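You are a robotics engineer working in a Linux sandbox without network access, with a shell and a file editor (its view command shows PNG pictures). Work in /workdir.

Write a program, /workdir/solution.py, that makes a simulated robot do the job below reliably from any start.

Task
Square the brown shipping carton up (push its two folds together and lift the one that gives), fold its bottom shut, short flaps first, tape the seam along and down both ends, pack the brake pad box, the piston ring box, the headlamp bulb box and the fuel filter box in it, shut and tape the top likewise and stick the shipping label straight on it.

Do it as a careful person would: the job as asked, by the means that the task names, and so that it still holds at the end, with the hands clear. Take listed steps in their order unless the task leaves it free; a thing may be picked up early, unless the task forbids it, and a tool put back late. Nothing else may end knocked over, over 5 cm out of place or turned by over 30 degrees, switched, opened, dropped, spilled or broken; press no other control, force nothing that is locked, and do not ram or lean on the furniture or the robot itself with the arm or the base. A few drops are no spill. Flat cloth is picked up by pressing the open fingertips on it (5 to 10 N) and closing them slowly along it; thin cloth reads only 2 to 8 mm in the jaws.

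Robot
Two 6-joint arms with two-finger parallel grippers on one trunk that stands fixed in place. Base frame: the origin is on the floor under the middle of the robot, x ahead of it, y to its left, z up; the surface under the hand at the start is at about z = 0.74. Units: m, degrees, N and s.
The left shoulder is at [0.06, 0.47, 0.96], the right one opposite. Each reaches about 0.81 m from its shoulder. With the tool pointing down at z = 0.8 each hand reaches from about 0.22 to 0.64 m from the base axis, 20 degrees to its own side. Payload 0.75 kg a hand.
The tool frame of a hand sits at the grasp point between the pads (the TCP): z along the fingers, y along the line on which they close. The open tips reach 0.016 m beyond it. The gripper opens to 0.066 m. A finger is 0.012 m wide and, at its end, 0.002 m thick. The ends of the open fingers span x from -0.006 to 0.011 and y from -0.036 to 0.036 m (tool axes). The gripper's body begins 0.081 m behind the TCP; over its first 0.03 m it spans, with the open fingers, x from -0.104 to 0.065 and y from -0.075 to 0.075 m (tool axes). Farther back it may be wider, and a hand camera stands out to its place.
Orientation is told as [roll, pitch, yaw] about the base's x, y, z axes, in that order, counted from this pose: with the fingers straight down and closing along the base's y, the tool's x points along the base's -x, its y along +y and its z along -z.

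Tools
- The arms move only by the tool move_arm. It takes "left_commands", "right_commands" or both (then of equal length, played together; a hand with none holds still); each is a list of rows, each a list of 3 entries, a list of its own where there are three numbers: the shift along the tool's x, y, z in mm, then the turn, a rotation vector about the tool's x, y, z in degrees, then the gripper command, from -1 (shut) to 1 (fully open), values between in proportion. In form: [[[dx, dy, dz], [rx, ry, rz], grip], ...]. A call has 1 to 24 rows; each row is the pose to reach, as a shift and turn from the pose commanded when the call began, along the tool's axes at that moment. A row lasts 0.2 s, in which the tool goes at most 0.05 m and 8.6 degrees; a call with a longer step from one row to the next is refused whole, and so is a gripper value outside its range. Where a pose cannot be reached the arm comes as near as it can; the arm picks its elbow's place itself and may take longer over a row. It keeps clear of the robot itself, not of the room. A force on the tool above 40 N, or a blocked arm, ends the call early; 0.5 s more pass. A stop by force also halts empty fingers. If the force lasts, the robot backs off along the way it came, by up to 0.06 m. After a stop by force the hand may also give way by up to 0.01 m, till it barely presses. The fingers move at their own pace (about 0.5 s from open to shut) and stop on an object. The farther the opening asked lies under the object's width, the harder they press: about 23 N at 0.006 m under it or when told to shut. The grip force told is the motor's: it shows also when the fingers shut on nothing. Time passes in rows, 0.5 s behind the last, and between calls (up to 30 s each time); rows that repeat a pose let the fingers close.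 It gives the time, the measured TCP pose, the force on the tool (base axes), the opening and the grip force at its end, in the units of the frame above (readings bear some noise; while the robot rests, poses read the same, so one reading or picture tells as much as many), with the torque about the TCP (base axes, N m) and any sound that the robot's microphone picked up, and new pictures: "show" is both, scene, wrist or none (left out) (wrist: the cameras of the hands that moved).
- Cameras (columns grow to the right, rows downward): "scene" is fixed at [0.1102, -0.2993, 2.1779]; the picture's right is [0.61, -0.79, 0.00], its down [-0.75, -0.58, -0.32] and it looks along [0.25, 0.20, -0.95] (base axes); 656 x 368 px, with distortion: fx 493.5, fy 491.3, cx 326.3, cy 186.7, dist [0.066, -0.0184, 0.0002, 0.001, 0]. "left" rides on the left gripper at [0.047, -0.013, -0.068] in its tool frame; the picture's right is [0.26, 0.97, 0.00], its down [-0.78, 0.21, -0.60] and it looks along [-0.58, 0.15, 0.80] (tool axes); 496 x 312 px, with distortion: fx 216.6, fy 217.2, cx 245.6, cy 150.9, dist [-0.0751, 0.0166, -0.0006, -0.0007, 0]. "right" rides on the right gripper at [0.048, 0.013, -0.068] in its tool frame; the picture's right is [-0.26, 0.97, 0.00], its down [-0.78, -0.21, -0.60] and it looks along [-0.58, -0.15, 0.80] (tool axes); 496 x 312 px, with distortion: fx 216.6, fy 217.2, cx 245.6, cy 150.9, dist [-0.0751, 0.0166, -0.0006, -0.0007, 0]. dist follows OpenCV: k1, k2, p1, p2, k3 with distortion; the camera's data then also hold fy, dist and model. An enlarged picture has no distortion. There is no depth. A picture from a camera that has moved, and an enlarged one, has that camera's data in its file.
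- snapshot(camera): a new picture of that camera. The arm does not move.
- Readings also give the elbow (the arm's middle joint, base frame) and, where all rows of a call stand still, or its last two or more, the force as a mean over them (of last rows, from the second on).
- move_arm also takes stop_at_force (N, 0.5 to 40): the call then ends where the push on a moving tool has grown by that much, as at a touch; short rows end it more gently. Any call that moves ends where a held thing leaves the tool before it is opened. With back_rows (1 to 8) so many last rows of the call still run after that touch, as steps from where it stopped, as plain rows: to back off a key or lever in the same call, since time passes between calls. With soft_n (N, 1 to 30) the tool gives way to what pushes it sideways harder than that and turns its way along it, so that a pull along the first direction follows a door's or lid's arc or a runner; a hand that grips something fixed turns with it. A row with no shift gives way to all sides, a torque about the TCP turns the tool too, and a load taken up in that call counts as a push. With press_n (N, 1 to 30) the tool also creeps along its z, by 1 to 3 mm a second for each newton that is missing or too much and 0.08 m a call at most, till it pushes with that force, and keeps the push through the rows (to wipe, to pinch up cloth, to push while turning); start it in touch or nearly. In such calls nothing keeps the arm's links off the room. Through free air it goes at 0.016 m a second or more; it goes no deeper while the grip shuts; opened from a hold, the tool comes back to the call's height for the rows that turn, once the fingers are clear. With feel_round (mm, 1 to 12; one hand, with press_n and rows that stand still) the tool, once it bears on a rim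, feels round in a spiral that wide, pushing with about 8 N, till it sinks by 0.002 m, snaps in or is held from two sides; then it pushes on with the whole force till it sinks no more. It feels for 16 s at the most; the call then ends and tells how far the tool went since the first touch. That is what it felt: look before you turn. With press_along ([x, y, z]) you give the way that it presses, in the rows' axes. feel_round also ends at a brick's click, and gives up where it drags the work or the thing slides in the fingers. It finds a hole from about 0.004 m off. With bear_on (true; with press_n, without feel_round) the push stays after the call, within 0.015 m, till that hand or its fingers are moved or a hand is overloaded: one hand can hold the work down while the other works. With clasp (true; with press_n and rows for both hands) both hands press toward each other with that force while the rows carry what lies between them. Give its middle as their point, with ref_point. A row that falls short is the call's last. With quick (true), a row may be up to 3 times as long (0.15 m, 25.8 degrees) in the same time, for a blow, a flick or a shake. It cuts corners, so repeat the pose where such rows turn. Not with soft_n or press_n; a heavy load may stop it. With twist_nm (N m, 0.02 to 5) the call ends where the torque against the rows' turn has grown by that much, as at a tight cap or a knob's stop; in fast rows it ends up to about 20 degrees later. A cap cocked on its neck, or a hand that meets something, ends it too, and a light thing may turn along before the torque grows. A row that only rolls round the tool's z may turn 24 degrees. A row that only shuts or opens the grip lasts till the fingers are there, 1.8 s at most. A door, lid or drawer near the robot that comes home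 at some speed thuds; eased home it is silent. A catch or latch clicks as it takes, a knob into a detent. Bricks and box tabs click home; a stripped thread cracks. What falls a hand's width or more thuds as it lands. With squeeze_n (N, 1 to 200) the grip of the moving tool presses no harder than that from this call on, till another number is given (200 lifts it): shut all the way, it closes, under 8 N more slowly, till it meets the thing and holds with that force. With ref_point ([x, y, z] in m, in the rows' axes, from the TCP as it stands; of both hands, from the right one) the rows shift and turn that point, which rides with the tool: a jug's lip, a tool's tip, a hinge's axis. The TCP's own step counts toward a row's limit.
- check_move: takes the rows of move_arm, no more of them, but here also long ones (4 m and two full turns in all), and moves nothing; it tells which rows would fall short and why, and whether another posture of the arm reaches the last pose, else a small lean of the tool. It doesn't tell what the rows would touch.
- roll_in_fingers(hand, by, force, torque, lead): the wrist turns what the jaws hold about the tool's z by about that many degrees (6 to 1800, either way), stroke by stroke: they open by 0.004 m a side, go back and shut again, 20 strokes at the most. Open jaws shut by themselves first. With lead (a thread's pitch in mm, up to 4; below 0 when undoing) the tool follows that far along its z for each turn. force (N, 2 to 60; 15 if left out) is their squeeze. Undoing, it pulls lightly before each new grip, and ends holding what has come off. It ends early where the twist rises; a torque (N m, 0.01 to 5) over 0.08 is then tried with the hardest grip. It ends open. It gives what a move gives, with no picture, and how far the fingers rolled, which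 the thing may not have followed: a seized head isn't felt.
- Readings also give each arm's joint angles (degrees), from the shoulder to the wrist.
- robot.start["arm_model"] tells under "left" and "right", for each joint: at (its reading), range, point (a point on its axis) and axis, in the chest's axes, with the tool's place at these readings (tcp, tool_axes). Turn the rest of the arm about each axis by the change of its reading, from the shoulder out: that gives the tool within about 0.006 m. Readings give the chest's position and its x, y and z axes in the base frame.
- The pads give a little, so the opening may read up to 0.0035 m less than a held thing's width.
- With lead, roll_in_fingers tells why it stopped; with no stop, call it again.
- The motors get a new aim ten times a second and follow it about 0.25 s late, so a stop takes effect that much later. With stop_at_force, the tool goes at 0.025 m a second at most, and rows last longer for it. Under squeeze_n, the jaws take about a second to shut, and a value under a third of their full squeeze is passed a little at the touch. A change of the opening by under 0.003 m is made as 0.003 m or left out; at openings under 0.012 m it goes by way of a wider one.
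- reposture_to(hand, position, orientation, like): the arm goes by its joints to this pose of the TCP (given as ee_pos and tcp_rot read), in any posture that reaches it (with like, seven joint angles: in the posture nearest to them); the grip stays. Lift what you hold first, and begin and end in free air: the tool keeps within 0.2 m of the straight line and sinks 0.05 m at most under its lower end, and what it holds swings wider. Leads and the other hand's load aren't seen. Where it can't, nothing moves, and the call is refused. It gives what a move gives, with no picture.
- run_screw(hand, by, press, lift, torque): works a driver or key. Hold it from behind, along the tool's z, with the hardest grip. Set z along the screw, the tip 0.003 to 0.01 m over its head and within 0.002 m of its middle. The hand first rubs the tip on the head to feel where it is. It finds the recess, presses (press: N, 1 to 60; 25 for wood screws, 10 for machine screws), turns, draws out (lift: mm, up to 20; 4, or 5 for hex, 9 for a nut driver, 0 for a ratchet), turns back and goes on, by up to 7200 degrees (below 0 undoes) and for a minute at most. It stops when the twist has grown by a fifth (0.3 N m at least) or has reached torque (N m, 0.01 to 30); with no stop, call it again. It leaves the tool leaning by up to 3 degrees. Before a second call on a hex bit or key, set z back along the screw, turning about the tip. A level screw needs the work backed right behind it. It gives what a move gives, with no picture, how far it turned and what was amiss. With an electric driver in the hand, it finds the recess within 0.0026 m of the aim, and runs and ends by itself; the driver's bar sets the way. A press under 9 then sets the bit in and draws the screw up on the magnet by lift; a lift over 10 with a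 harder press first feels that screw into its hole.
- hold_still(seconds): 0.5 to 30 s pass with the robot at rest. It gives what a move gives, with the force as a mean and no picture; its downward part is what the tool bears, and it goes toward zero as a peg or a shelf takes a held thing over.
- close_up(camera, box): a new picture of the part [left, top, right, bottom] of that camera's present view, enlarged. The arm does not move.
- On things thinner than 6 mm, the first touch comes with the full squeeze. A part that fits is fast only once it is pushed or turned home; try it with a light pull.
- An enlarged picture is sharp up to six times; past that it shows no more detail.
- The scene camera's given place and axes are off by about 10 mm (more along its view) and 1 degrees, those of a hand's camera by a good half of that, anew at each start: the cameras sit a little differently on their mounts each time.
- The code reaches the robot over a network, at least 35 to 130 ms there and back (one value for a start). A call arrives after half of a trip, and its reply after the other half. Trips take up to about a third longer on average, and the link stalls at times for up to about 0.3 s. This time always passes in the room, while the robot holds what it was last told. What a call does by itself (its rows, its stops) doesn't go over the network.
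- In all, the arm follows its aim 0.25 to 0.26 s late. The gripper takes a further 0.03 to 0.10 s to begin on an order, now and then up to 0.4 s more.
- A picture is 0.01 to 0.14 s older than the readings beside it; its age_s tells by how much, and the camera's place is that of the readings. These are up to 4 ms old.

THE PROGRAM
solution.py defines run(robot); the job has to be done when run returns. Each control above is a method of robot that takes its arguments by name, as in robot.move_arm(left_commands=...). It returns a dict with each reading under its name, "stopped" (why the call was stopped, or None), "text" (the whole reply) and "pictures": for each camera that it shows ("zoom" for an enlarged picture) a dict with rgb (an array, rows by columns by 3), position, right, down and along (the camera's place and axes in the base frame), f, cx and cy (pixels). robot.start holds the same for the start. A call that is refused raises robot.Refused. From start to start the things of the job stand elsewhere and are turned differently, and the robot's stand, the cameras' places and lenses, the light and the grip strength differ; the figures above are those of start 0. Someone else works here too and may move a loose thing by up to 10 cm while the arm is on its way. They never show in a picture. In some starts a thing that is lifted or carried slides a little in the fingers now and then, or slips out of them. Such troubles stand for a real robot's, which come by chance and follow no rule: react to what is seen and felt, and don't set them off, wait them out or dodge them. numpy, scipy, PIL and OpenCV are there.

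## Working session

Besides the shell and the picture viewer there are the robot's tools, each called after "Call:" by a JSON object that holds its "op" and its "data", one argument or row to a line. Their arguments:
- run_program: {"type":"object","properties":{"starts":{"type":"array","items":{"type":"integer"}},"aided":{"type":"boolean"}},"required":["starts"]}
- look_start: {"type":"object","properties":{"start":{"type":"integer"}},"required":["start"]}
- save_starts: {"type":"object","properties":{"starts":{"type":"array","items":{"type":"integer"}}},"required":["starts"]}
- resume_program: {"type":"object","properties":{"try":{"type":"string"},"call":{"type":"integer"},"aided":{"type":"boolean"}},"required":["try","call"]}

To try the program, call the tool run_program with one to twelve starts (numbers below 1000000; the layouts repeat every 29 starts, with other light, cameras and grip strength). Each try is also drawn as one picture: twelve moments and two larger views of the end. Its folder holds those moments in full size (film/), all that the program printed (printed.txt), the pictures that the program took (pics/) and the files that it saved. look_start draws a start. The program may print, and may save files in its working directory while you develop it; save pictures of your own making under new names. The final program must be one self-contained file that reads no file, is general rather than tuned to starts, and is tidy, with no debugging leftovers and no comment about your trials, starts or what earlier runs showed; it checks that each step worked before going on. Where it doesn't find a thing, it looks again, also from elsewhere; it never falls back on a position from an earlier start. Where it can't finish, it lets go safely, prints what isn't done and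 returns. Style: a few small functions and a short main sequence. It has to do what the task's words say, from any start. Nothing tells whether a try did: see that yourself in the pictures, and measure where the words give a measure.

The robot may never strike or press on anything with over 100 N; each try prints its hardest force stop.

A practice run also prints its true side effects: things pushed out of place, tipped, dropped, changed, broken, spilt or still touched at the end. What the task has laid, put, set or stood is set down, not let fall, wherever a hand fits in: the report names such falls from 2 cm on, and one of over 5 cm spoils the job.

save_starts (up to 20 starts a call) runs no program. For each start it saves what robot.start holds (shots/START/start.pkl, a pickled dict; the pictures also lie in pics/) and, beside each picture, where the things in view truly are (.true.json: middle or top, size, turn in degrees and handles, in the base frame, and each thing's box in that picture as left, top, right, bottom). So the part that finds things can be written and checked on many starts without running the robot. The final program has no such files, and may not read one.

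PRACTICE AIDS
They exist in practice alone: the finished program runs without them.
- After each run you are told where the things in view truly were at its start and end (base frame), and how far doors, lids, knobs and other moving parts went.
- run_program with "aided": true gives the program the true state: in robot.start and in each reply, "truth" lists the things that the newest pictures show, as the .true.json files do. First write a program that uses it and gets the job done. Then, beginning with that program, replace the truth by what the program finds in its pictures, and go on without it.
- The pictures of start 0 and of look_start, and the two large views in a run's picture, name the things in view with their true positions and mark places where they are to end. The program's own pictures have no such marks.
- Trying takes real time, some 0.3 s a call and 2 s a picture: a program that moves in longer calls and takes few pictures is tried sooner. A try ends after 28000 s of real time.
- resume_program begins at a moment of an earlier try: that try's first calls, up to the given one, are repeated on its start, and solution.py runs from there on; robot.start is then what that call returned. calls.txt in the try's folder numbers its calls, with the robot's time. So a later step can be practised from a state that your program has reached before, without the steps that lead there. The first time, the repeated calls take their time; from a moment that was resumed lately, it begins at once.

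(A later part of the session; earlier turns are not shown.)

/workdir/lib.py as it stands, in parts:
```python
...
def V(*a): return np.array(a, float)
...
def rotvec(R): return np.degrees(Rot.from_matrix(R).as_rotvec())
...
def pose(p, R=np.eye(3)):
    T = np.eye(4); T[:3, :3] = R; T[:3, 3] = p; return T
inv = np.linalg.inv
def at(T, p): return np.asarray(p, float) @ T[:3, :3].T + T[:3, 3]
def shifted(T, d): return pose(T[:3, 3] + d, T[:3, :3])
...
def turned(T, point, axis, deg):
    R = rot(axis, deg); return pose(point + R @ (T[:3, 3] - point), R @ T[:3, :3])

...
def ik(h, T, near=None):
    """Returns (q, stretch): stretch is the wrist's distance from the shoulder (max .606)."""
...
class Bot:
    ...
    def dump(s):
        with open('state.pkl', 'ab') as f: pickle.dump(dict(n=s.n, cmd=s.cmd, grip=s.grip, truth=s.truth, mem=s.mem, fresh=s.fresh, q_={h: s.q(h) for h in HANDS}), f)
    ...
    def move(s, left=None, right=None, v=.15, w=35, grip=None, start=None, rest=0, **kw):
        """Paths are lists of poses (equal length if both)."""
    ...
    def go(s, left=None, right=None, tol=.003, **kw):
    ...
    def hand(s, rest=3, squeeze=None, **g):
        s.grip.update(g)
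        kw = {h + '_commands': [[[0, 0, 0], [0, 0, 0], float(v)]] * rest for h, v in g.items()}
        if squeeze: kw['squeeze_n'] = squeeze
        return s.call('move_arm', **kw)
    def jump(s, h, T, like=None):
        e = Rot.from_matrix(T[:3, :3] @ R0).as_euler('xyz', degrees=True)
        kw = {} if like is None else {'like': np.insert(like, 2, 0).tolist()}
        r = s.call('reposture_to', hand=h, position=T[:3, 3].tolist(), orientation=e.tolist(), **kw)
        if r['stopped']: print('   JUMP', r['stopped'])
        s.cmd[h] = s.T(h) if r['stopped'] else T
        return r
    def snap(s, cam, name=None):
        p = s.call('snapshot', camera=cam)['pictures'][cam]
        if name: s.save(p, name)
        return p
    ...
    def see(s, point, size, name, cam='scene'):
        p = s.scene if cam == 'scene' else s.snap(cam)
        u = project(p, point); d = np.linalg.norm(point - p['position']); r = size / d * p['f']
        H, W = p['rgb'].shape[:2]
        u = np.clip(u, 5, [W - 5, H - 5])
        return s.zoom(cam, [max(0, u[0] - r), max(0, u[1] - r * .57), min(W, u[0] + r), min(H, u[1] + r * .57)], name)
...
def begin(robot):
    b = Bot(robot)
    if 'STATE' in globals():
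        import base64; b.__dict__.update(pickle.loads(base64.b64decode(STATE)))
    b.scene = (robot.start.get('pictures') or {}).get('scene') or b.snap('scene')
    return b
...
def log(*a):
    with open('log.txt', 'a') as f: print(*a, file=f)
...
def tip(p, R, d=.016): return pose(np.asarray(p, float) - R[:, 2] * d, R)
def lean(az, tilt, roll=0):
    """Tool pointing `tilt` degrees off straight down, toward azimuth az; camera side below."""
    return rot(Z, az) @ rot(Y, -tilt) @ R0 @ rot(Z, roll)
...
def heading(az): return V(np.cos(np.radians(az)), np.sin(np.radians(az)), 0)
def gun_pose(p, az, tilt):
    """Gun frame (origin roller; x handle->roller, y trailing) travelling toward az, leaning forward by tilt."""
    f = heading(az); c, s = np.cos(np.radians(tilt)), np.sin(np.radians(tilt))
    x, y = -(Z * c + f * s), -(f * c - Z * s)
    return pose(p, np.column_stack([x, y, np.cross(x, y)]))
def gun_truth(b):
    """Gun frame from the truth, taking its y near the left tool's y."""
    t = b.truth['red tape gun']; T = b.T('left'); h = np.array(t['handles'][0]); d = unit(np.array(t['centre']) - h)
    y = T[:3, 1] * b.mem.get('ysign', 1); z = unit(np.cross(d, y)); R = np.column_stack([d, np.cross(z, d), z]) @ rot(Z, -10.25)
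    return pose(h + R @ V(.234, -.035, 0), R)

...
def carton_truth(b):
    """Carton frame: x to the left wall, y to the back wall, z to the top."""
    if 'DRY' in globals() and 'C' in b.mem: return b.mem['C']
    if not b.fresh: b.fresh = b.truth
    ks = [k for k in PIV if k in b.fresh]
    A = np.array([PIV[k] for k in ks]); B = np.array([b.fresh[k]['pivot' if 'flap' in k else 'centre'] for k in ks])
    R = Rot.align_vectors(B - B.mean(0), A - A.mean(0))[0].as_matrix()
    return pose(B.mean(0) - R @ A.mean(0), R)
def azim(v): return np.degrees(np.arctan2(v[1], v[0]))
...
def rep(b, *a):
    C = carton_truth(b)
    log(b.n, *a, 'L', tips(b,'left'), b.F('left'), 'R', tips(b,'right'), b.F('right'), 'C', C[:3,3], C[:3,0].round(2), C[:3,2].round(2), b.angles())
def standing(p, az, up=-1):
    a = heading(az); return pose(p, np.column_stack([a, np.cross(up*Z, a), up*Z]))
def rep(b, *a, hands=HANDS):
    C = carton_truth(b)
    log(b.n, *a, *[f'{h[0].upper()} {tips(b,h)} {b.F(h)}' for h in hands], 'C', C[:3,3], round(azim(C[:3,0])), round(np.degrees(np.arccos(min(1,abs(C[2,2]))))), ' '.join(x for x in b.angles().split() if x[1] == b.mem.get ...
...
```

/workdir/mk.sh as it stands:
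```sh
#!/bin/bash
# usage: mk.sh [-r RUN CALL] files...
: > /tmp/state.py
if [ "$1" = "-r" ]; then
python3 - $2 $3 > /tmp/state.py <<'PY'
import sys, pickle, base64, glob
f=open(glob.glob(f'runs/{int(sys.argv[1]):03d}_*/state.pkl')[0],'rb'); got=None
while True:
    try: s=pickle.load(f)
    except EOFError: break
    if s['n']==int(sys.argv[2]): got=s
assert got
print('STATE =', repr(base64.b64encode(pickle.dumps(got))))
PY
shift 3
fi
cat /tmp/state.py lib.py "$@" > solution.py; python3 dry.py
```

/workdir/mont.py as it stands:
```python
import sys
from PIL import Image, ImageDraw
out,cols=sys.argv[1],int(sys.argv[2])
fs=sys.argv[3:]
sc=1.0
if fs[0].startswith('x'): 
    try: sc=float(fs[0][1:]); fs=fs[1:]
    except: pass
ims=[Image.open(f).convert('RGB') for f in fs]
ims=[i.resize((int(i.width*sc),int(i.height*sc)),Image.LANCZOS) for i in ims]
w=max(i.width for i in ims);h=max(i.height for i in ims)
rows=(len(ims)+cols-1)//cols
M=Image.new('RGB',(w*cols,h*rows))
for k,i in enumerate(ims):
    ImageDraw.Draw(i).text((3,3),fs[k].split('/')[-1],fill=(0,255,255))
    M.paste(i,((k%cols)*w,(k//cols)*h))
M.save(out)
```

```bash
cd /workdir; cut -c1-170 runs/039*/log.txt | head -24; echo; cut -c1-200 runs/038*/log.txt | head -24
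```

```text
   NOTE 233 heard: rip
233 0 -0.032 -12 roller [-0.004 -0.005  0.065] z [0.03 1.   0.01] F [ 1.4 -7.   9.2] inhand [ 0. -1.  0.] R [-0.133  0.     0.024] 0.5 C [0.413 0.086 0.876] 43 bbf=90 fbf
   NOTE 234 heard: rip
234 0.04 -0.004 0 roller [ 0.026 -0.003  0.065] z [0.03 1.   0.01] F [-2.5  5.6  2.4] inhand [ 0. -1.  0.] R [-0.133  0.     0.024] 0.6 C [0.413 0.086 0.876] 43 bbf=90 fb
   NOTE 235 heard: rip
235 0.04 0 0 roller [ 0.071 -0.004  0.065] z [0.03 1.   0.02] F [-3.4  6.3  0.6] inhand [ 0. -1. -1.] R [-0.133  0.     0.024] 0.4 C [0.413 0.086 0.876] 43 bbf=90 fbf=90 
   NOTE 236 heard: rip
236 0.04 0 5 roller [ 0.107 -0.004  0.065] z [0.03 1.   0.02] F [-3.3  6.8  0.7] inhand [ 0. -1.  0.] R [-0.132  0.001  0.024] 0.6 C [0.413 0.086 0.876] 43 bbf=90 fbf=90 
237 0.015 0 5 roller [0.136 0.002 0.057] z [0.04 1.   0.05] F [-2.6  5.1 -6.6] inhand [ 0. -2.  0.] R [-0.132  0.001  0.024] 0.3 C [0.413 0.086 0.876] 43 bbf=90 fbf=90 
238 0.012 0.01 8 roller [0.15 0.   0.06] z [0.04 1.   0.04] F [-7.5  9.8 -9.5] inhand [ 0. -1. -0.] R [-0.132  0.001  0.024] 0.7 C [0.413 0.086 0.876] 43 bbf=90 fbf=90 
239 0 -0.015 10 roller [0.151 0.002 0.044] z [0.05 1.   0.05] F [-8.9 11.1 -7.3] inhand [ 0. -1. -0.] R [-0.131  0.001  0.024] 0.8 C [0.413 0.086 0.876] 43 bbf=90 fbf=90 
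240 0 -0.008 0 roller [0.15  0.004 0.032] z [0.05 1.   0.06] F [ 6.5 -7.4 -0.6] inhand [ 0. -1. -0.] R [-0.132  0.     0.024] 0.6 C [0.414 0.086 0.876] 43 bbf=90 fbf=90 
241 swing -4 lean 43 M -0.39 roller [ 0.138 -0.     0.044] z [0.05 1.   0.04] F [ 2.4 -2.3 -3.2] inhand [ 0. -1.  0.] R [-0.131  0.001  0.024] 0.0 C [0.413 0.086 0.876] 4
242 swing -4 lean 46 M -0.63 roller [0.137 0.003 0.049] z [0.05 1.   0.04] F [-8.5 10.8 -8.8] inhand [ 0. -2. -0.] R [-0.128  0.     0.024] 0.5 C [0.411 0.083 0.876] 42 b
243 swing -4 lean 49 M -0.65 roller [0.132 0.    0.058] z [0.03 1.   0.02] F [-4.2  6.8 -4.4] inhand [ 0. -1. -1.] R [-0.128  0.     0.024] 0.7 C [0.411 0.083 0.876] 42 b
244 swing -4 lean 54 M -0.45 roller [ 0.113 -0.001  0.066] z [0.04 1.   0.03] F [-9.   8.8 -7.7] inhand [ 0. -1. -1.] R [-0.128  0.     0.024] 0.8 C [0.411 0.083 0.876] 4
245 swing -4 lean 59 M -0.43 roller [0.1   0.    0.078] z [0.05 1.   0.04] F [-9.9 10.  -6.6] inhand [ 0. -1. -0.] R [-0.128  0.     0.024] 0.5 C [0.411 0.083 0.876] 42 b
246 0 -0.012 0 roller [0.098 0.002 0.065] z [0.04 1.   0.05] F [  9.6 -11.4  -0.6] inhand [ 0. -1. -0.] R [-0.128  0.     0.024] 1.1 C [0.411 0.083 0.876] 42 bbf=90 fbf=9
   NOTE 247 heard: rip
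247 0 -0.012 0 roller [0.092 0.002 0.065] z [0.03 1.   0.07] F [ 11.2 -12.    3. ] inhand [ 0. -1.  1.] R [-0.128  0.     0.024] 0.2 C [0.411 0.083 0.876] 42 bbf=90 fbf=9
248 0 -0.012 0 roller [0.084 0.003 0.064] z [0.02 1.   0.07] F [ 11.5 -11.9   2.7] inhand [ 0. -2.  4.] R [-0.128 -0.     0.024] 0.6 C [0.411 0.083 0.876] 42 bbf=90 fbf=9
249 0 -0.012 0 roller [0.078 0.001 0.065] z [0.01 1.   0.08] F [ 8.4 -7.5  3.2] inhand [-0. -1.  6.] R [-0.127 -0.     0.024] -0.1 C [0.411 0.083 0.876] 42 bbf=90 fbf=90 
   NOTE 250 heard: rip
250 swing 10 lean 67 M 1.61 roller [0.078 0.001 0.065] z [0.03 0.99 0.11] F [  8.1 -10.5   7.1] inhand [-0. -4. 10.] R [-0.128 -0.002  0.024] 0.7 C [0.41  0.085 0.876] 42

236 0.02 0 10 roller [-0.138 -0.002 -0.005] z [0.02 1.   0.05] F [ -7.2 -11.5  -1.4] inhand [-0.  0. -0.] R [ 0.028 -0.039  0.065] 11.5 C [0.414 0.089 0.876] 43 bbf=90 fbf=90 
237 swing 4 lean -15 M 0.48 defl -0.7 gap 0.0218 roller [-0.137  0.002  0.002] z [0.02 1.   0.04] F [ 1.6  3.3 -7.7] inhand [-0.  0. -0.] R [ 0.028 -0.039  0.065] 11.1 C [0.414 0.089 0.876] 43 bbf=90 
238 swing 4 lean -17 M 0.75 defl 0.9 gap 0.0218 roller [-0.135  0.002  0.013] z [0.01 1.   0.03] F [ 2.5  8.  -7. ] inhand [-0.  0.  0.] R [ 0.029 -0.039  0.065] 8.6 C [0.414 0.089 0.876] 42 bbf=90 fb
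239 swing 4 lean -17 M 0.85 defl 1.5 gap 0.0224 roller [-0.136  0.003  0.013] z [0.01 1.   0.03] F [ 3.2  7.7 -8. ] inhand [ 0. -0.  3.] R [ 0.029 -0.038  0.065] 8.5 C [0.414 0.09  0.876] 42 bbf=90 fb
   NOTE 240 heard: rip
240 swing 4 lean -18 M 0.93 defl 2.1 gap 0.023 roller [-0.136  0.002  0.013] z [0.   1.   0.02] F [ 2.3  8.  -7.6] inhand [-0. -0.  6.] R [ 0.029 -0.038  0.065] 8.7 C [0.414 0.09  0.876] 42 bbf=90 fbf
241 swing 4 lean -20 M 1.19 defl 2.9 gap 0.0237 roller [-0.135 -0.     0.016] z [-0.02  1.    0.02] F [ 1.6  7.2 -7.5] inhand [-0. -0.  7.] R [ 0.028 -0.039  0.065] 7.6 C [0.415 0.092 0.876] 41 bbf=90
242 swing 4 lean -22 M 1.5 defl 3.9 gap 0.0242 roller [-0.136  0.001  0.021] z [-0.01  1.    0.01] F [-0.1  6.7 -7.7] inhand [-0. -1.  8.] R [ 0.028 -0.039  0.065] 8.1 C [0.415 0.091 0.876] 41 bbf=90 
243 swing 4 lean -24 M 1.53 defl 4.5 gap 0.025 roller [-0.137 -0.003  0.022] z [-0.04  1.    0.  ] F [-0.8  6.3 -7.7] inhand [-0. -1. 10.] R [ 0.027 -0.039  0.065] 8.3 C [0.417 0.093 0.876] 40 bbf=90 
244 swing 4 lean -26 M 1.41 defl 4.3 gap 0.0262 roller [-0.136 -0.008  0.025] z [-0.11  0.99  0.02] F [ 0.4  8.2 -7.9] inhand [-0. -2. 11.] R [ 0.023 -0.04   0.065] 7.8 C [0.422 0.098 0.876] 37 bbf=90
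   NOTE 245 heard: rip
245 0 0.011 0 roller [-0.136 -0.01   0.036] z [-0.12  0.99  0.02] F [ 0.2  9.3 -6.8] inhand [-0. -2. 12.] R [ 0.022 -0.039  0.065] 7.8 C [0.423 0.099 0.876] 36 bbf=90 fbf=90 
246 0 0.011 0 roller [-0.135 -0.009  0.049] z [-0.12  0.99  0.03] F [-0.2  9.2 -7.4] inhand [-0. -3. 12.] R [ 0.022 -0.04   0.065] 6.7 C [0.423 0.099 0.876] 36 bbf=90 fbf=90 
   NOTE 247 heard: rip
247 0 0.011 0 roller [-0.08  -0.011  0.086] z [-0.11  0.99  0.03] F [ 6.6  9.4 -7.6] inhand [-0. -1.  6.] R [ 0.022 -0.039  0.065] 8.5 C [0.423 0.099 0.876] 36 bbf=90 fbf=90 
248 0 0.011 0 roller [-0.08  -0.014  0.096] z [-0.1   0.99  0.03] F [ 6.   9.8 -8.4] inhand [-0. -1.  6.] R [ 0.022 -0.039  0.065] 8.8 C [0.423 0.099 0.876] 36 bbf=90 fbf=90 
249 swing -10 lean -29 M -0.09 defl -2.6 gap 0.0229 roller [-0.104 -0.015  0.066] z [-0.09  0.99  0.05] F [ -8.7 -12.8  -0.5] inhand [-0. -0.  5.] R [ 0.022 -0.039  0.065] 7.5 C [0.423 0.099 0.876] 36
250 swing -10 lean -27 M -0.44 defl -3.9 gap 0.0218 roller [-0.106 -0.008  0.067] z [-0.1   0.99  0.1 ] F [ -6.1 -12.4   3.1] inhand [ 0. -3. -1.] R [ 0.022 -0.039  0.065] 7.8 C [0.423 0.099 0.876] 36
251 swing -10 lean -23 M -0.85 defl -4.8 gap 0.0229 roller [-0.116 -0.007  0.067] z [-0.08  0.99  0.12] F [ -4.9 -10.    6.7] inhand [ 0. -5. -6.] R [ 0.022 -0.039  0.065] 8.0 C [0.423 0.099 0.876] 36
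   NOTE 253 heard: snap
```

```bash
cd /workdir; cat >> lib.py <<'E'
def grep(b,*a):
    G=gun_truth(b); C=carton_truth(b); S=standing(C[:3,3],azim(C[:3,0]),1); H=inv(b.T('left'))@G
    K=inv(S)@b.cmd['left']@inv(b.mem['H']); ln=lambda R: round(np.degrees(np.arctan2(-R[0,0],-R[2,0])))
    log(b.n,*a,'cmd',(K[:3,3]*1000).round().astype(int),ln(K),'roller',(at(inv(S),G[:3,3])*1000).round().astype(int),ln(inv(S)@G),'tw',rotvec(b.mem['H'][:3,:3]@H[:3,:3]).round().astype(int),'M',round(np.array(b.last['left_torque'])@S[:3,1],1),'C',C[:2,3],round(azim(C[:3,0])))
E
cat > e17.py <<'E'
def run(robot):
    b = begin(robot); az=43; a=heading(az); n=np.cross(Z,a); c=V(.412,.087,.876); H=b.mem['H']
    def to(s,z,t,v=.05): b.move(left=gun_pose(c+a*s+Z*z,az,t)@H,v=v,w=15,show='scene'); grep(b)
    b.move(right=[tip(c-a*.15-n*.1+Z*.1,lean(az,35)),tip(c-a*.15+Z*.03,lean(az,35))],grip=dict(right=.5))
    b.go(right=tip(c-a*.133+Z*.025,lean(az,35)),v=.05); b.snap('scene'); grep(b)
    for p in ((0,.058,10),(.06,.058,15),(.10,.058,30),(.115,.06,45),(.125,.062,58),(.135,.058,60),(.14,.05,60),(.13,.04,60),(.115,.04,60),(.105,.04,60),(.095,.04,60),(.085,.04,60),(.085,.028,60),(.085,.016,60),(.085,.01,50),(.085,.005,40),(.085,0,30),(.16,.02,20)): to(*p)
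    b.move(left=shifted(b.cmd['left'],Z*.06+n*.03))
    g=gun_pose(V(.33,.25,.88),az,-5)@H; U=pose(V(.447,.358,1.0),lean(0,0,180))
    b.move(left=[gun_pose(c+a*.1+n*.15+Z*.06,az,10)@H,g,turned(shifted(U,V(-.04,0,.05)),U[:3,3],Z,60),U],right=tip(c-a*.15-n*.1+Z*.1,lean(az,35)))
    T=pose(V(.447,.358,.776),lean(0,10,180))
    b.move(left=[shifted(T,Z*.1),shifted(T,Z*.004)],v=.06)
    b.hand(left=.3); b.move(left=shifted(T,Z*.12))
    b.move(left=tip(c+a*.2+n*.05+Z*.04,lean(az+200,0))); b.snap('left','a'); b.see(c,.2,'b')
    b.dump()
E
./mk.sh -r 35 229 e17.py
```

```text
   PLAN 239 left  reach1:0.603
   PLAN 240 left  reach0:0.603
 dry done
```

```bash
cd /workdir; sed -i 's/(.125,.062,58),(.135,.058,60),(.14,.05,60)/(.125,.062,56),(.135,.058,58),(.138,.05,58)/' e17.py; ./mk.sh -r 35 229 e17.py
```

```text
 dry done
```

Call:
{"op": "resume_program", "data": {
  "try": "035_start0",
  "call": 229,
  "aided": true
}}

```text
start 0: the program ran to its end; ended at 463 s after 30 calls; force stops 0; side effects: none; picture: runs/044_start0/film.png
truly, at the start (base frame, m): brake pad box middle [0.385, -0.308, 0.764], turned -11.0 degrees; brown shipping carton inside top [0.425, 0.125, 0.828], turned -90.0 degrees; piston ring box middle [0.372, -0.407, 0.76], turned -4.0 degrees; headlamp bulb box middle [0.534, -0.327, 0.769], turned -6.0 degrees; fuel filter box middle [0.521, -0.426, 0.768], turned -9.0 degrees; shipping label middle [0.555, 0.522, 0.824], turned -90.0 degrees; brown shipping carton left bottom flap middle [0.38, 0.16, 0.749], turned to 0.0 degrees (shut 90.0, open 0.0); brown shipping carton front bottom flap middle [0.376, 0.125, 0.742], turned to 0.0 degrees (shut 90.0, open 0.0); brown shipping carton left wall middle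 [0.47, 0.16, 0.749], turned to 2.0 degrees (shut 90.0, open 0.0); brown shipping carton back bottom flap middle [0.376, -0.045, 0.752], turned to 0.0 degrees (shut 90.0, open 0.0); brown shipping carton back wall middle [0.47, -0.045, 0.752], turned to 178.0 degrees (shut 90.0, open 0.0); brown shipping carton left top flap middle [0.56, 0.16, 0.749], turned to 0.0 degrees (shut 90.0, open 0.0); brown shipping carton front top flap middle [0.564, 0.125, 0.742], turned to 0.0 degrees (shut 90.0, open 0.0); brown shipping carton back top flap middle [0.564, -0.045, 0.752], turned to 0.0 degrees (shut 90.0, open 0.0); spares board middle [0.463, -0.368, 0.75], turned -97.0 degrees; red tape gun middle [0.494, 0.375, 0.778], turned 0.0 degrees
truly, at the end (base frame, m): brown shipping carton middle [0.36, 0.144, 0.876], turned -141.0 degrees; brake pad box middle [0.385, -0.308, 0.764], turned -11.0 degrees; brown shipping carton inside top [0.415, 0.077, 0.921], turned -141.0 degrees; piston ring box middle [0.372, -0.407, 0.76], turned -4.0 degrees; headlamp bulb box middle [0.534, -0.327, 0.769], turned -6.0 degrees; fuel filter box middle [0.521, -0.426, 0.768], turned -9.0 degrees; shipping label middle [0.555, 0.522, 0.824], turned -90.0 degrees; brown shipping carton left wall middle [0.511, 0.156, 0.876], turned to 92.1 degrees (shut 90.0, open 0.0); brown shipping carton right bottom flap middle [0.355, 0.031, 0.923], turned to 90.0 degrees (shut 90.0, open 0.0); brown shipping carton left bottom flap middle [0.479, 0.128, 0.923], turned to 90.0 degrees (shut 90.0, open 0.0); brown shipping carton right wall middle [0.323, 0.002, 0.876], turned to 92.1 degrees (shut 90.0, open 0.0); brown shipping carton left top flap middle [0.511, 0.156, 0.787], turned to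 0.0 degrees (shut 90.0, open 0.0); brown shipping carton back bottom flap middle [0.447, 0.047, 0.927], turned to 90.2 degrees (shut 90.0, open 0.0); red tape gun middle [0.514, 0.367, 0.778], turned -7.0 degrees; brown shipping carton back wall middle [0.475, 0.014, 0.876], turned to 87.9 degrees (shut 90.0, open 0.0); brown shipping carton front bottom flap middle [0.387, 0.111, 0.927], turned to 90.3 degrees (shut 90.0, open 0.0)
truly, parts that move: brown shipping carton left bottom flap turns from 90 (shut) to 0 (open) degrees: 0 at the start, 0 to 90 on the way, 90 at the end; brown shipping carton front bottom flap turns from 90 (shut) to 0 (open) degrees: 0 at the start, 0 to 90.3 on the way, 90.3 at the end; brown shipping carton left wall turns from 90 (shut) to 0 (open) degrees: 2 at the start, 2 to 92.1 on the way, 92.1 at the end; brown shipping carton back bottom flap turns from 90 (shut) to 0 (open) degrees: 0 at the start, 0 to 90.3 on the way, 90.2 at the end; brown shipping carton back wall turns from 90 (shut) to 0 (open) degrees: 178 at the start, 87.9 to 178 on the way, 87.9 at the end; brown shipping carton left top flap turns from 90 (shut) to 0 (open) degrees: 0 at the start, 0 to 0 on the way, 0 at the end; brown shipping carton front top flap turns from 90 (shut) to 0 (open) degrees: 0 at the start, 0 to 0 on the way, 0 at the end; brown shipping carton back top flap turns from 90 (shut) to 0 (open) degrees: 0 at the start, -1.4 to 0 on the way, -0.1 at the end
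```

```bash
cd /workdir/runs/044*; cat log.txt; python3 ../../mont.py /workdir/v/m.png 2 a.png b.png
```

```text
232 cmd [  2 -10 105] 25 roller [ 0 -3 84] 23 tw [0 0 0] M -0.2 C [0.412 0.087] 43
   NOTE 233 heard: rip
233 cmd [-1  1 58] 10 roller [-3  1 65] 8 tw [ 0 -1 -1] M -0.2 C [0.413 0.087] 43
   NOTE 234 heard: rip, rip
234 cmd [59  1 58] 15 roller [38  7 64] 16 tw [ 0 -2  1] M 0.3 C [0.413 0.087] 43
   NOTE 235 heard: rip
235 cmd [99  1 58] 30 roller [63 12 64] 37 tw [ 0 -2  5] M 0.6 C [0.413 0.087] 43
   NOTE 236 heard: rip
236 cmd [114   1  60] 45 roller [90 12 63] 51 tw [ 0 -2  5] M 0.4 C [0.413 0.087] 43
237 cmd [124   1  62] 56 roller [103  11  64] 62 tw [ 0 -2  6] M 0.2 C [0.413 0.087] 43
   NOTE 238 heard: rip
238 cmd [134   1  58] 58 roller [112   9  64] 64 tw [ 0 -2  6] M 0.3 C [0.413 0.087] 43
239 cmd [137   1  50] 58 roller [113  11  64] 66 tw [ 0 -3  6] M 0.6 C [0.413 0.087] 43
240 cmd [129   1  40] 60 roller [99 13 66] 74 tw [ 0 -3  9] M 1.2 C [0.413 0.087] 43
241 cmd [114   2  40] 60 roller [87 15 64] 73 tw [ 0 -3  9] M 1.2 C [0.413 0.087] 43
242 cmd [104   2  40] 60 roller [77 15 65] 73 tw [ 0 -3  9] M 1.2 C [0.413 0.087] 43
243 cmd [94  2 40] 60 roller [67 16 65] 73 tw [ 0 -3  9] M 1.1 C [0.413 0.087] 43
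244 cmd [84  2 40] 60 roller [58 17 65] 73 tw [ 0 -4  9] M 1.1 C [0.413 0.087] 43
245 cmd [84  2 28] 60 roller [52 16 64] 75 tw [ 0 -4 11] M 1.2 C [0.413 0.087] 43
246 cmd [84  2 16] 60 roller [49 19 64] 77 tw [ 0 -5 12] M 1.3 C [0.413 0.087] 43
247 cmd [84  2 10] 50 roller [33 22 64] 72 tw [-1 -7 15] M 1.7 C [0.413 0.087] 43
   NOTE 248 heard: snap
248 cmd [84  2  5] 40 roller [17 24 64] 65 tw [-1 -8 17] M 1.9 C [0.413 0.087] 43
249 cmd [84 -1  0] 30 roller [-4 59 63] 60 tw [ -3 -18  21] M 1.6 C [0.411 0.089] 43
250 cmd [157  19  20] 20 roller [180 123  21] 12 tw [  2 -28  -6] M -0.2 C [0.42  0.082] 39
```

View /workdir/v/m.png

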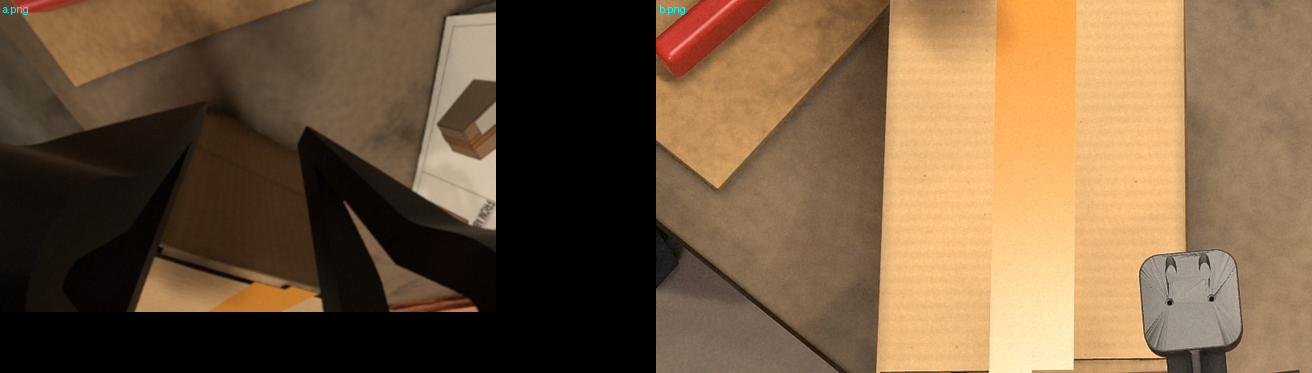

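```bash
cd /workdir; python3 - <<'E'
import re
s=open('e17.py').read()
s=re.sub(r"for p in \(\(0,.058,10\).*?: to\(\*p\)","for p in ((0,.058,10),(.1,.058,10),(.15,.058,10),(.15,.056,35),(.137,.052,58),(.125,.045,58),(.115,.045,58),(.105,.045,58),(.095,.045,58),(.095,.033,58),(.095,.02,58),(.095,.012,48),(.095,.006,38),(.095,0,28),(.17,.02,20)): to(*p)",s)
s=s.replace("b.snap('left','a');","b.move(left=tip(c+a*.2+n*.1+Z*.02,lean(az+230,10))); b.snap('left','a');")
open('e17.py','w').write(s)
E
./mk.sh -r 35 229 e17.py
```

```text
 dry done
```

Call:
{"op": "resume_program", "data": {
  "try": "035_start0",
  "call": 229,
  "aided": true
}}

```text
start 0: the program ran to its end; ended at 462 s after 28 calls; force stops 0; side effects: none; picture: runs/045_start0/film.png
truly, at the start (base frame, m): brake pad box middle [0.385, -0.308, 0.764], turned -11.0 degrees; brown shipping carton inside top [0.425, 0.125, 0.828], turned -90.0 degrees; piston ring box middle [0.372, -0.407, 0.76], turned -4.0 degrees; headlamp bulb box middle [0.534, -0.327, 0.769], turned -6.0 degrees; fuel filter box middle [0.521, -0.426, 0.768], turned -9.0 degrees; shipping label middle [0.555, 0.522, 0.824], turned -90.0 degrees; brown shipping carton left bottom flap middle [0.38, 0.16, 0.749], turned to 0.0 degrees (shut 90.0, open 0.0); brown shipping carton front bottom flap middle [0.376, 0.125, 0.742], turned to 0.0 degrees (shut 90.0, open 0.0); brown shipping carton left wall middle [0.47, 0.16, 0.749], turned to 2.0 degrees (shut 90.0, open 0.0); brown shipping carton back bottom flap middle [0.376, -0.045, 0.752], turned to 0.0 degrees (shut 90.0, open 0.0); brown shipping carton back wall middle [0.47, -0.045, 0.752], turned to 178.0 degrees (shut 90.0, open 0.0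); brown shipping carton left top flap middle [0.56, 0.16, 0.749], turned to 0.0 degrees (shut 90.0, open 0.0); brown shipping carton front top flap middle [0.564, 0.125, 0.742], turned to 0.0 degrees (shut 90.0, open 0.0); brown shipping carton back top flap middle [0.564, -0.045, 0.752], turned to 0.0 degrees (shut 90.0, open 0.0); spares board middle [0.463, -0.368, 0.75], turned -97.0 degrees; red tape gun middle [0.494, 0.375, 0.778], turned 0.0 degrees
truly, at the end (base frame, m): brown shipping carton middle [0.349, 0.143, 0.876], turned -138.0 degrees; brake pad box middle [0.385, -0.308, 0.764], turned -11.0 degrees; brown shipping carton inside top [0.406, 0.078, 0.921], turned -138.0 degrees; piston ring box middle [0.372, -0.407, 0.76], turned -4.0 degrees; headlamp bulb box middle [0.534, -0.327, 0.769], turned -6.0 degrees; fuel filter box middle [0.521, -0.426, 0.768], turned -9.0 degrees; shipping label middle [0.555, 0.522, 0.824], turned -90.0 degrees; brown shipping carton right bottom flap middle [0.348, 0.029, 0.923], turned to 89.9 degrees (shut 90.0, open 0.0); brown shipping carton left wall middle [0.5, 0.161, 0.876], turned to 92.1 degrees (shut 90.0, open 0.0); red tape gun middle [0.503, 0.372, 0.778], turned -5.0 degrees; brown shipping carton right wall middle [0.317, -0.001, 0.876], turned to 92.1 degrees (shut 90.0, open 0.0); brown shipping carton left bottom flap middle [0.468, 0.131, 0.923], turned to 89.9 degrees (shut 90.0, open 0.0); brown shipping carton back bottom flap middle [0.44, 0.05, 0.927], turned to 90.2 degrees (shut 90.0, open 0.0); brown shipping carton left top flap middle [0.5, 0.161, 0.787], turned to -0.0 degrees (shut 90.0, open 0.0); brown shipping carton back wall middle [0.468, 0.017, 0.876], turned to 87.9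 degrees (shut 90.0, open 0.0); tape board middle [0.495, 0.44, 0.75], turned -90.0 degrees
truly, parts that move: brown shipping carton left bottom flap turns from 90 (shut) to 0 (open) degrees: 0 at the start, 0 to 90 on the way, 89.9 at the end; brown shipping carton front bottom flap turns from 90 (shut) to 0 (open) degrees: 0 at the start, 0 to 90.3 on the way, 90.2 at the end; brown shipping carton left wall turns from 90 (shut) to 0 (open) degrees: 2 at the start, 2 to 92.1 on the way, 92.1 at the end; brown shipping carton back bottom flap turns from 90 (shut) to 0 (open) degrees: 0 at the start, 0 to 90.3 on the way, 90.2 at the end; brown shipping carton back wall turns from 90 (shut) to 0 (open) degrees: 178 at the start, 87.9 to 178 on the way, 87.9 at the end; brown shipping carton left top flap turns from 90 (shut) to 0 (open) degrees: 0 at the start, 0 to 0 on the way, -0 at the end; brown shipping carton front top flap turns from 90 (shut) to 0 (open) degrees: 0 at the start, 0 to 1 on the way, 1 at the end; brown shipping carton back top flap turns from 90 (shut) to 0 (open) degrees: 0 at the start, -1.4 to 0.4 on the way, 0.4 at the end
```

```bash
cd /workdir/runs/045*; cat log.txt
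```

```text
232 cmd [  2 -10 105] 25 roller [ 0 -3 84] 23 tw [0 0 0] M -0.2 C [0.412 0.087] 43
   NOTE 233 heard: rip
233 cmd [-1  1 58] 10 roller [-3  1 65] 8 tw [ 0 -1 -1] M -0.2 C [0.413 0.087] 43
   NOTE 234 heard: rip, rip
234 cmd [99  1 58] 10 roller [84  2 64] 10 tw [ 0 -2  0] M 0.0 C [0.413 0.087] 43
   NOTE 235 heard: rip
235 cmd [111   0  32] 10 roller [122   3  35] 7 tw [ 0 -2  0] M -0.6 C [0.44  0.113] 43
236 cmd [92  0 23] 35 roller [129   3  20] 26 tw [ 0 -2 -6] M -0.4 C [0.454 0.126] 43
237 cmd [140   1  52] 58 roller [140   6  29] 56 tw [ 0 -1  0] M -0.5 C [0.41  0.085] 43
238 cmd [131   2  45] 58 roller [137   8   9] 57 tw [0 0 0] M -0.5 C [0.408 0.082] 43
239 cmd [121   2  45] 58 roller [137  10   7] 56 tw [ 0  0 -1] M -0.5 C [0.408 0.082] 43
240 cmd [111   2  45] 58 roller [137   8  -2] 52 tw [ 0  0 -5] M -0.5 C [0.408 0.082] 43
241 cmd [102   2  45] 58 roller [137   8  -5] 50 tw [ 0  1 -6] M -0.8 C [0.407 0.082] 42
242 cmd [102   2  33] 58 roller [136   8 -16] 50 tw [ 0  1 -6] M -0.9 C [0.407 0.082] 42
243 cmd [102   2  20] 58 roller [137   9 -24] 50 tw [ 0  1 -6] M -0.8 C [0.407 0.082] 42
244 cmd [102   2  12] 48 roller [143  10 -28] 41 tw [ 0  1 -6] M -0.3 C [0.407 0.082] 42
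245 cmd [102   3   6] 38 roller [157  10 -24] 30 tw [ 0  1 -6] M -0.3 C [0.407 0.081] 42
246 cmd [103   4   0] 28 roller [171  13 -17] 19 tw [ 0 -1 -6] M -0.4 C [0.408 0.08 ] 42
247 cmd [177   4  20] 20 roller [192   6  -1] 13 tw [ 0  1 -6] M -0.2 C [0.408 0.08 ] 42
   NOTE 249 heard: snap
```

View /workdir/runs/045_start0/a.png

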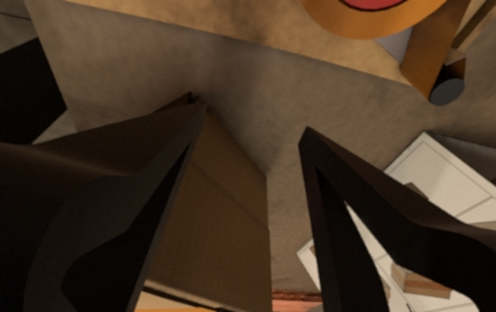

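```bash
cd /workdir; cat > e17.py <<'E'
def run(robot):
    b = begin(robot); az=43; a=heading(az); n=np.cross(Z,a); c=V(.412,.087,.876); H=b.mem['H']
    def to(s,z,t,v=.05): b.move(left=gun_pose(c+a*s+Z*z,az,t)@H,v=v,w=15,show='scene'); grep(b)
    R=lean(az+52,50); P=c-a*.05-n*.058+Z*.053
    b.move(right=[shifted(b.cmd['right'],Z*.03),tip(P+Z*.04,R)],grip=dict(right=-1))
    b.go(right=tip(P+Z*.012,R),v=.05); b.move(right=shifted(b.cmd['right'],-Z*.028),v=.04,show='scene'); rep(b,'hold')
    for p in ((0,.058,10),(.1,.058,10),(.15,.058,10),(.15,.056,35),(.135,.06,62),(.115,.068,62),(.10,.075,64),(.09,.08,66),(.08,.085,68),(.07,.09,70),(.07,.075,70),(.07,.06,70),(.09,.05,55),(.11,.04,40),(.11,.035,25),(.17,.03,20)): to(*p)
    b.move(left=shifted(b.cmd['left'],Z*.06+n*.03))
    g=gun_pose(V(.33,.25,.88),az,-5)@H; U=pose(V(.447,.358,1.0),lean(0,0,180))
    b.move(left=[gun_pose(c+a*.1+n*.15+Z*.06,az,10)@H,g,turned(shifted(U,V(-.04,0,.05)),U[:3,3],Z,60),U],right=tip(c-a*.05-n*.15+Z*.1,R))
    T=pose(V(.447,.358,.776),lean(0,10,180))
    b.move(left=[shifted(T,Z*.1),shifted(T,Z*.004)],v=.06)
    b.hand(left=.3); b.move(left=shifted(T,Z*.17))
    T=tip(c+a*.2+n*.09+Z*.05,lean(az-125,45)); b.jump('left',T,like=ik('left',T)[0]); b.snap('left','a')
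    b.dump()
E
./mk.sh -r 35 229 e17.py
```

```text
   PLAN 237 left  reach9:0.604
   PLAN 238 left  reach0:0.604
 dry done
```

```bash
cd /workdir; sed -i 's/(.135,.06,62)/(.13,.06,60)/' e17.py; ./mk.sh -r 35 229 e17.py
```

```text
 dry done
```

Call:
{"op": "resume_program", "data": {
  "try": "035_start0",
  "call": 229,
  "aided": true
}}

```text
start 0: the program ran to its end; ended at 463 s after 28 calls; force stops 0; side effects: none; picture: runs/046_start0/film.png
truly, at the start (base frame, m): brake pad box middle [0.385, -0.308, 0.764], turned -11.0 degrees; brown shipping carton inside top [0.425, 0.125, 0.828], turned -90.0 degrees; piston ring box middle [0.372, -0.407, 0.76], turned -4.0 degrees; headlamp bulb box middle [0.534, -0.327, 0.769], turned -6.0 degrees; fuel filter box middle [0.521, -0.426, 0.768], turned -9.0 degrees; shipping label middle [0.555, 0.522, 0.824], turned -90.0 degrees; brown shipping carton left bottom flap middle [0.38, 0.16, 0.749], turned to 0.0 degrees (shut 90.0, open 0.0); brown shipping carton front bottom flap middle [0.376, 0.125, 0.742], turned to 0.0 degrees (shut 90.0, open 0.0); brown shipping carton left wall middle [0.47, 0.16, 0.749], turned to 2.0 degrees (shut 90.0, open 0.0); brown shipping carton back bottom flap middle [0.376, -0.045, 0.752], turned to 0.0 degrees (shut 90.0, open 0.0); brown shipping carton back wall middle [0.47, -0.045, 0.752], turned to 178.0 degrees (shut 90.0, open 0.0); brown shipping carton left top flap middle [0.56, 0.16, 0.749], turned to 0.0 degrees (shut 90.0, open 0.0); brown shipping carton front top flap middle [0.564, 0.125, 0.742], turned to 0.0 degrees (shut 90.0, open 0.0); brown shipping carton back top flap middle [0.564, -0.045, 0.752], turned to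 0.0 degrees (shut 90.0, open 0.0); spares board middle [0.463, -0.368, 0.75], turned -97.0 degrees; red tape gun middle [0.494, 0.375, 0.778], turned 0.0 degrees
truly, at the end (base frame, m): brown shipping carton middle [0.339, 0.142, 0.876], turned -133.0 degrees; brake pad box middle [0.385, -0.308, 0.764], turned -11.0 degrees; brown shipping carton inside top [0.402, 0.083, 0.921], turned -133.0 degrees; piston ring box middle [0.372, -0.407, 0.76], turned -4.0 degrees; headlamp bulb box middle [0.534, -0.327, 0.769], turned -6.0 degrees; fuel filter box middle [0.521, -0.426, 0.768], turned -9.0 degrees; shipping label middle [0.555, 0.522, 0.824], turned -90.0 degrees; brown shipping carton left wall middle [0.488, 0.173, 0.876], turned to 92.1 degrees (shut 90.0, open 0.0); brown shipping carton back bottom flap middle [0.438, 0.057, 0.927], turned to 90.3 degrees (shut 90.0, open 0.0); brown shipping carton back wall middle [0.47, 0.027, 0.876], turned to 87.9 degrees (shut 90.0, open 0.0); brown shipping carton left bottom flap middle [0.46, 0.141, 0.923], turned to 90.0 degrees (shut 90.0, open 0.0); brown shipping carton right bottom flap middle [0.349, 0.029, 0.923], turned to 90.0 degrees (shut 90.0, open 0.0); red tape gun middle [0.505, 0.371, 0.778], turned -5.0 degrees; brown shipping carton left top flap middle [0.488, 0.173, 0.787], turned to 0.0 degrees (shut 90.0, open 0.0); brown shipping carton right wall middle [0.321, -0.004, 0.876], turned to 92.1 degrees (shut 90.0, open 0.0); brown shipping carton front bottom flap middle [0.37, 0.112, 0.927], turned to 90.1 degrees (shut 90.0, open 0.0)
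truly, parts that move: brown shipping carton left bottom flap turns from 90 (shut) to 0 (open) degrees: 0 at the start, 0 to 90 on the way, 90 at the end; brown shipping carton front bottom flap turns from 90 (shut) to 0 (open) degrees: 0 at the start, 0 to 90.3 on the way, 90.1 at the end; brown shipping carton left wall turns from 90 (shut) to 0 (open) degrees: 2 at the start, 2 to 92.1 on the way, 92.1 at the end; brown shipping carton back bottom flap turns from 90 (shut) to 0 (open) degrees: 0 at the start, 0 to 90.3 on the way, 90.3 at the end; brown shipping carton back wall turns from 90 (shut) to 0 (open) degrees: 178 at the start, 87.9 to 178 on the way, 87.9 at the end; brown shipping carton left top flap turns from 90 (shut) to 0 (open) degrees: 0 at the start, 0 to 0 on the way, 0 at the end; brown shipping carton front top flap turns from 90 (shut) to 0 (open) degrees: 0 at the start, 0 to 0 on the way, 0 at the end; brown shipping carton back top flap turns from 90 (shut) to 0 (open) degrees: 0 at the start, -1.4 to 0.8 on the way, 0.8 at the end
```

```bash
cd /workdir/runs/046*; cat log.txt
```

```text
233 hold L [0.462 0.094 1.142] [-5.9  3.6 -7. ] R [0.42  0.018 0.942] [ 3.   2.1 18. ] C [0.412 0.087 0.876] 43 0 bbf=90 fbf=90 lbf=90 lw=92 rbf=90
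   NOTE 234 heard: rip
234 cmd [-1  0 58] 10 roller [-3  2 65] 8 tw [ 0 -2 -1] M -0.2 C [0.413 0.087] 43
   NOTE 235 heard: rip, rip
235 cmd [99  0 58] 10 roller [83  4 64] 10 tw [ 0 -3  0] M 0.1 C [0.412 0.087] 43
   NOTE 236 heard: rip
236 cmd [149   0  58] 10 roller [149  11  45] 9 tw [ 0 -2  0] M -0.1 C [0.412 0.087] 43
237 cmd [149   0  56] 35 roller [152  14  37] 33 tw [ 0 -2  0] M -0.4 C [0.412 0.087] 43
238 cmd [129   0  60] 60 roller [138  12  33] 57 tw [ 0 -2 -1] M -0.7 C [0.412 0.087] 43
239 cmd [115   0  68] 62 roller [137  14  19] 57 tw [ 0 -2 -4] M -0.7 C [0.412 0.087] 43
240 cmd [100   1  75] 64 roller [138  19  15] 54 tw [ 0 -3 -7] M -1.1 C [0.413 0.087] 43
241 cmd [90  0 80] 66 roller [141  27  12] 53 tw [  1  -6 -10] M -1.1 C [0.412 0.087] 43
242 cmd [82 -4 85] 68 roller [144  32  10] 52 tw [  1  -9 -12] M -1.1 C [0.409 0.086] 45
243 cmd [ 76 -12  90] 70 roller [146  31  10] 51 tw [  2 -12 -14] M -1.2 C [0.403 0.087] 48
244 cmd [ 76 -12  75] 70 roller [149  31   1] 50 tw [  2 -13 -15] M -1.0 C [0.403 0.087] 48
245 cmd [ 76 -12  60] 70 roller [148  32  -8] 50 tw [  2 -13 -15] M -1.0 C [0.403 0.087] 48
   NOTE 246 heard: snap
246 cmd [ 96 -13  50] 55 roller [153  33 -11] 38 tw [  2 -13 -15] M -0.2 C [0.403 0.087] 48
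247 cmd [116 -15  40] 40 roller [156  19  -2] 28 tw [  1 -10 -11] M -0.1 C [0.403 0.087] 48
248 cmd [116 -15  35] 25 roller [168  20   9] 12 tw [  1 -10 -10] M -0.2 C [0.403 0.087] 48
249 cmd [176 -20  30] 20 roller [193  -9   7] 12 tw [ 0 -1 -7] M -0.1 C [0.403 0.087] 48
```

View /workdir/runs/046_start0/a.png

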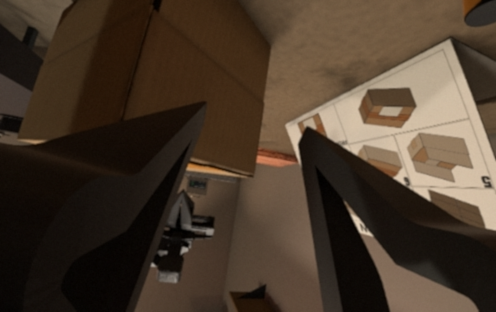

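```bash
cd /workdir; cat > e18.py <<'E'
def run(robot):
    b = begin(robot); az=43; a=heading(az); n=np.cross(Z,a); c=V(.412,.087,.876); H=b.mem['H']
    def to(s,z,t,v=.05): b.move(left=gun_pose(c+a*s+Z*z,az,t)@H,v=v,w=15,show='scene'); grep(b)
    R=lean(az+52,50); P=c-a*.05-n*.065+Z*.053
    b.move(right=[shifted(b.cmd['right'],Z*.03),tip(P+Z*.04,R)],grip=dict(right=-1))
    b.go(right=tip(P+Z*.012,R),v=.05); b.move(right=shifted(b.cmd['right'],-Z*.028),v=.04,show='scene'); rep(b,'hold')
    for p in ((0.02,.105,0),(0.02,.105,-28),(0.02,.085,-28),(0.02,.075,-28),(.025,.068,-28),(.03,.06,-28),(.035,.052,-28),(.04,.044,-28),(.045,.036,-28),(.06,.036,-28),(.06,.036,-33),(.06,.036,-38),(.06,.036,-43),(.06,.12,-20)): to(*p)
    b.see(c+a*.06+Z*.053,.12,'a')
    b.move(left=gun_pose(c+a*.1+Z*.15+n*.1,az,0)@H); b.see(c+a*.06+Z*.053,.12,'a')
    b.dump()
E
./mk.sh -r 35 229 e18.py
```

```text
 dry done
```

Call:
{"op": "resume_program", "data": {
  "try": "035_start0",
  "call": 229,
  "aided": true
}}

```text
start 0: the program ran to its end; ended at 441 s after 21 calls; force stops 0; side effects: spares carton back bottom is still touched; tape gun is still touched; picture: runs/047_start0/film.png
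truly, at the start (base frame, m): brake pad box middle [0.385, -0.308, 0.764], turned -11.0 degrees; brown shipping carton inside top [0.425, 0.125, 0.828], turned -90.0 degrees; piston ring box middle [0.372, -0.407, 0.76], turned -4.0 degrees; headlamp bulb box middle [0.534, -0.327, 0.769], turned -6.0 degrees; fuel filter box middle [0.521, -0.426, 0.768], turned -9.0 degrees; shipping label middle [0.555, 0.522, 0.824], turned -90.0 degrees; brown shipping carton left bottom flap middle [0.38, 0.16, 0.749], turned to 0.0 degrees (shut 90.0, open 0.0); brown shipping carton front bottom flap middle [0.376, 0.125, 0.742], turned to 0.0 degrees (shut 90.0, open 0.0); brown shipping carton left wall middle [0.47, 0.16, 0.749], turned to 2.0 degrees (shut 90.0, open 0.0); brown shipping carton back bottom flap middle [0.376, -0.045, 0.752], turned to 0.0 degrees (shut 90.0, open 0.0); brown shipping carton back wall middle [0.47, -0.045, 0.752], turned to 178.0 degrees (shut 90.0, open 0.0); brown shipping carton left top flap middle [0.56, 0.16, 0.749], turned to 0.0 degrees (shut 90.0, open 0.0); brown shipping carton front top flap middle [0.564, 0.125, 0.742], turned to 0.0 degrees (shut 90.0, open 0.0); brown shipping carton back top flap middle [0.564, -0.045, 0.752], turned to 0.0 degrees (shut 90.0, open 0.0); spares board middle [0.463, -0.368, 0.75], turned -97.0 degrees; red tape gun middle [0.494, 0.375, 0.778], turned 0.0 degrees
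truly, at the end (base frame, m): brown shipping carton middle [0.353, 0.149, 0.876], turned -138.0 degrees; brake pad box middle [0.385, -0.308, 0.764], turned -11.0 degrees; brown shipping carton inside top [0.411, 0.084, 0.921], turned -138.0 degrees; piston ring box middle [0.372, -0.407, 0.76], turned -4.0 degrees; headlamp bulb box middle [0.534, -0.327, 0.769], turned -6.0 degrees; fuel filter box middle [0.521, -0.426, 0.768], turned -9.0 degrees; shipping label middle [0.555, 0.522, 0.824], turned -90.0 degrees; brown shipping carton back bottom flap middle [0.445, 0.056, 0.927], turned to 90.3 degrees (shut 90.0, open 0.0); brown shipping carton right bottom flap middle [0.354, 0.035, 0.923], turned to 90.0 degrees (shut 90.0, open 0.0); red tape gun middle [0.379, 0.19, 1.146], turned 72.0 degrees; brown shipping carton back wall middle [0.474, 0.024, 0.876], turned to 87.9 degrees (shut 90.0, open 0.0); brown shipping carton right wall middle [0.323, 0.005, 0.876], turned to 92.1 degrees (shut 90.0, open 0.0); brown shipping carton front bottom flap middle [0.382, 0.117, 0.927], turned to 90.1 degrees (shut 90.0, open 0.0); brown shipping carton left bottom flap middle [0.473, 0.138, 0.923], turned to 90.0 degrees (shut 90.0, open 0.0); brown shipping carton back top flap middle [0.474, 0.024, 0.783], turned to -1.0 degrees (shut 90.0, open 0.0); brown shipping carton right top flap middle [0.323, 0.005, 0.786], turned to 0.1 degrees (shut 90.0, open 0.0)
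truly, parts that move: brown shipping carton left bottom flap turns from 90 (shut) to 0 (open) degrees: 0 at the start, 0 to 90 on the way, 90 at the end; brown shipping carton front bottom flap turns from 90 (shut) to 0 (open) degrees: 0 at the start, 0 to 90.1 on the way, 90.1 at the end; brown shipping carton left wall turns from 90 (shut) to 0 (open) degrees: 2 at the start, 2 to 92.1 on the way, 92.1 at the end; brown shipping carton back bottom flap turns from 90 (shut) to 0 (open) degrees: 0 at the start, 0 to 90.3 on the way, 90.3 at the end; brown shipping carton back wall turns from 90 (shut) to 0 (open) degrees: 178 at the start, 87.9 to 178 on the way, 87.9 at the end; brown shipping carton left top flap turns from 90 (shut) to 0 (open) degrees: 0 at the start, 0 to 0 on the way, 0 at the end; brown shipping carton front top flap turns from 90 (shut) to 0 (open) degrees: 0 at the start, 0 to 0 on the way, 0 at the end; brown shipping carton back top flap turns from 90 (shut) to 0 (open) degrees: 0 at the start, -1.4 to 2.4 on the way, -1 at the end
```

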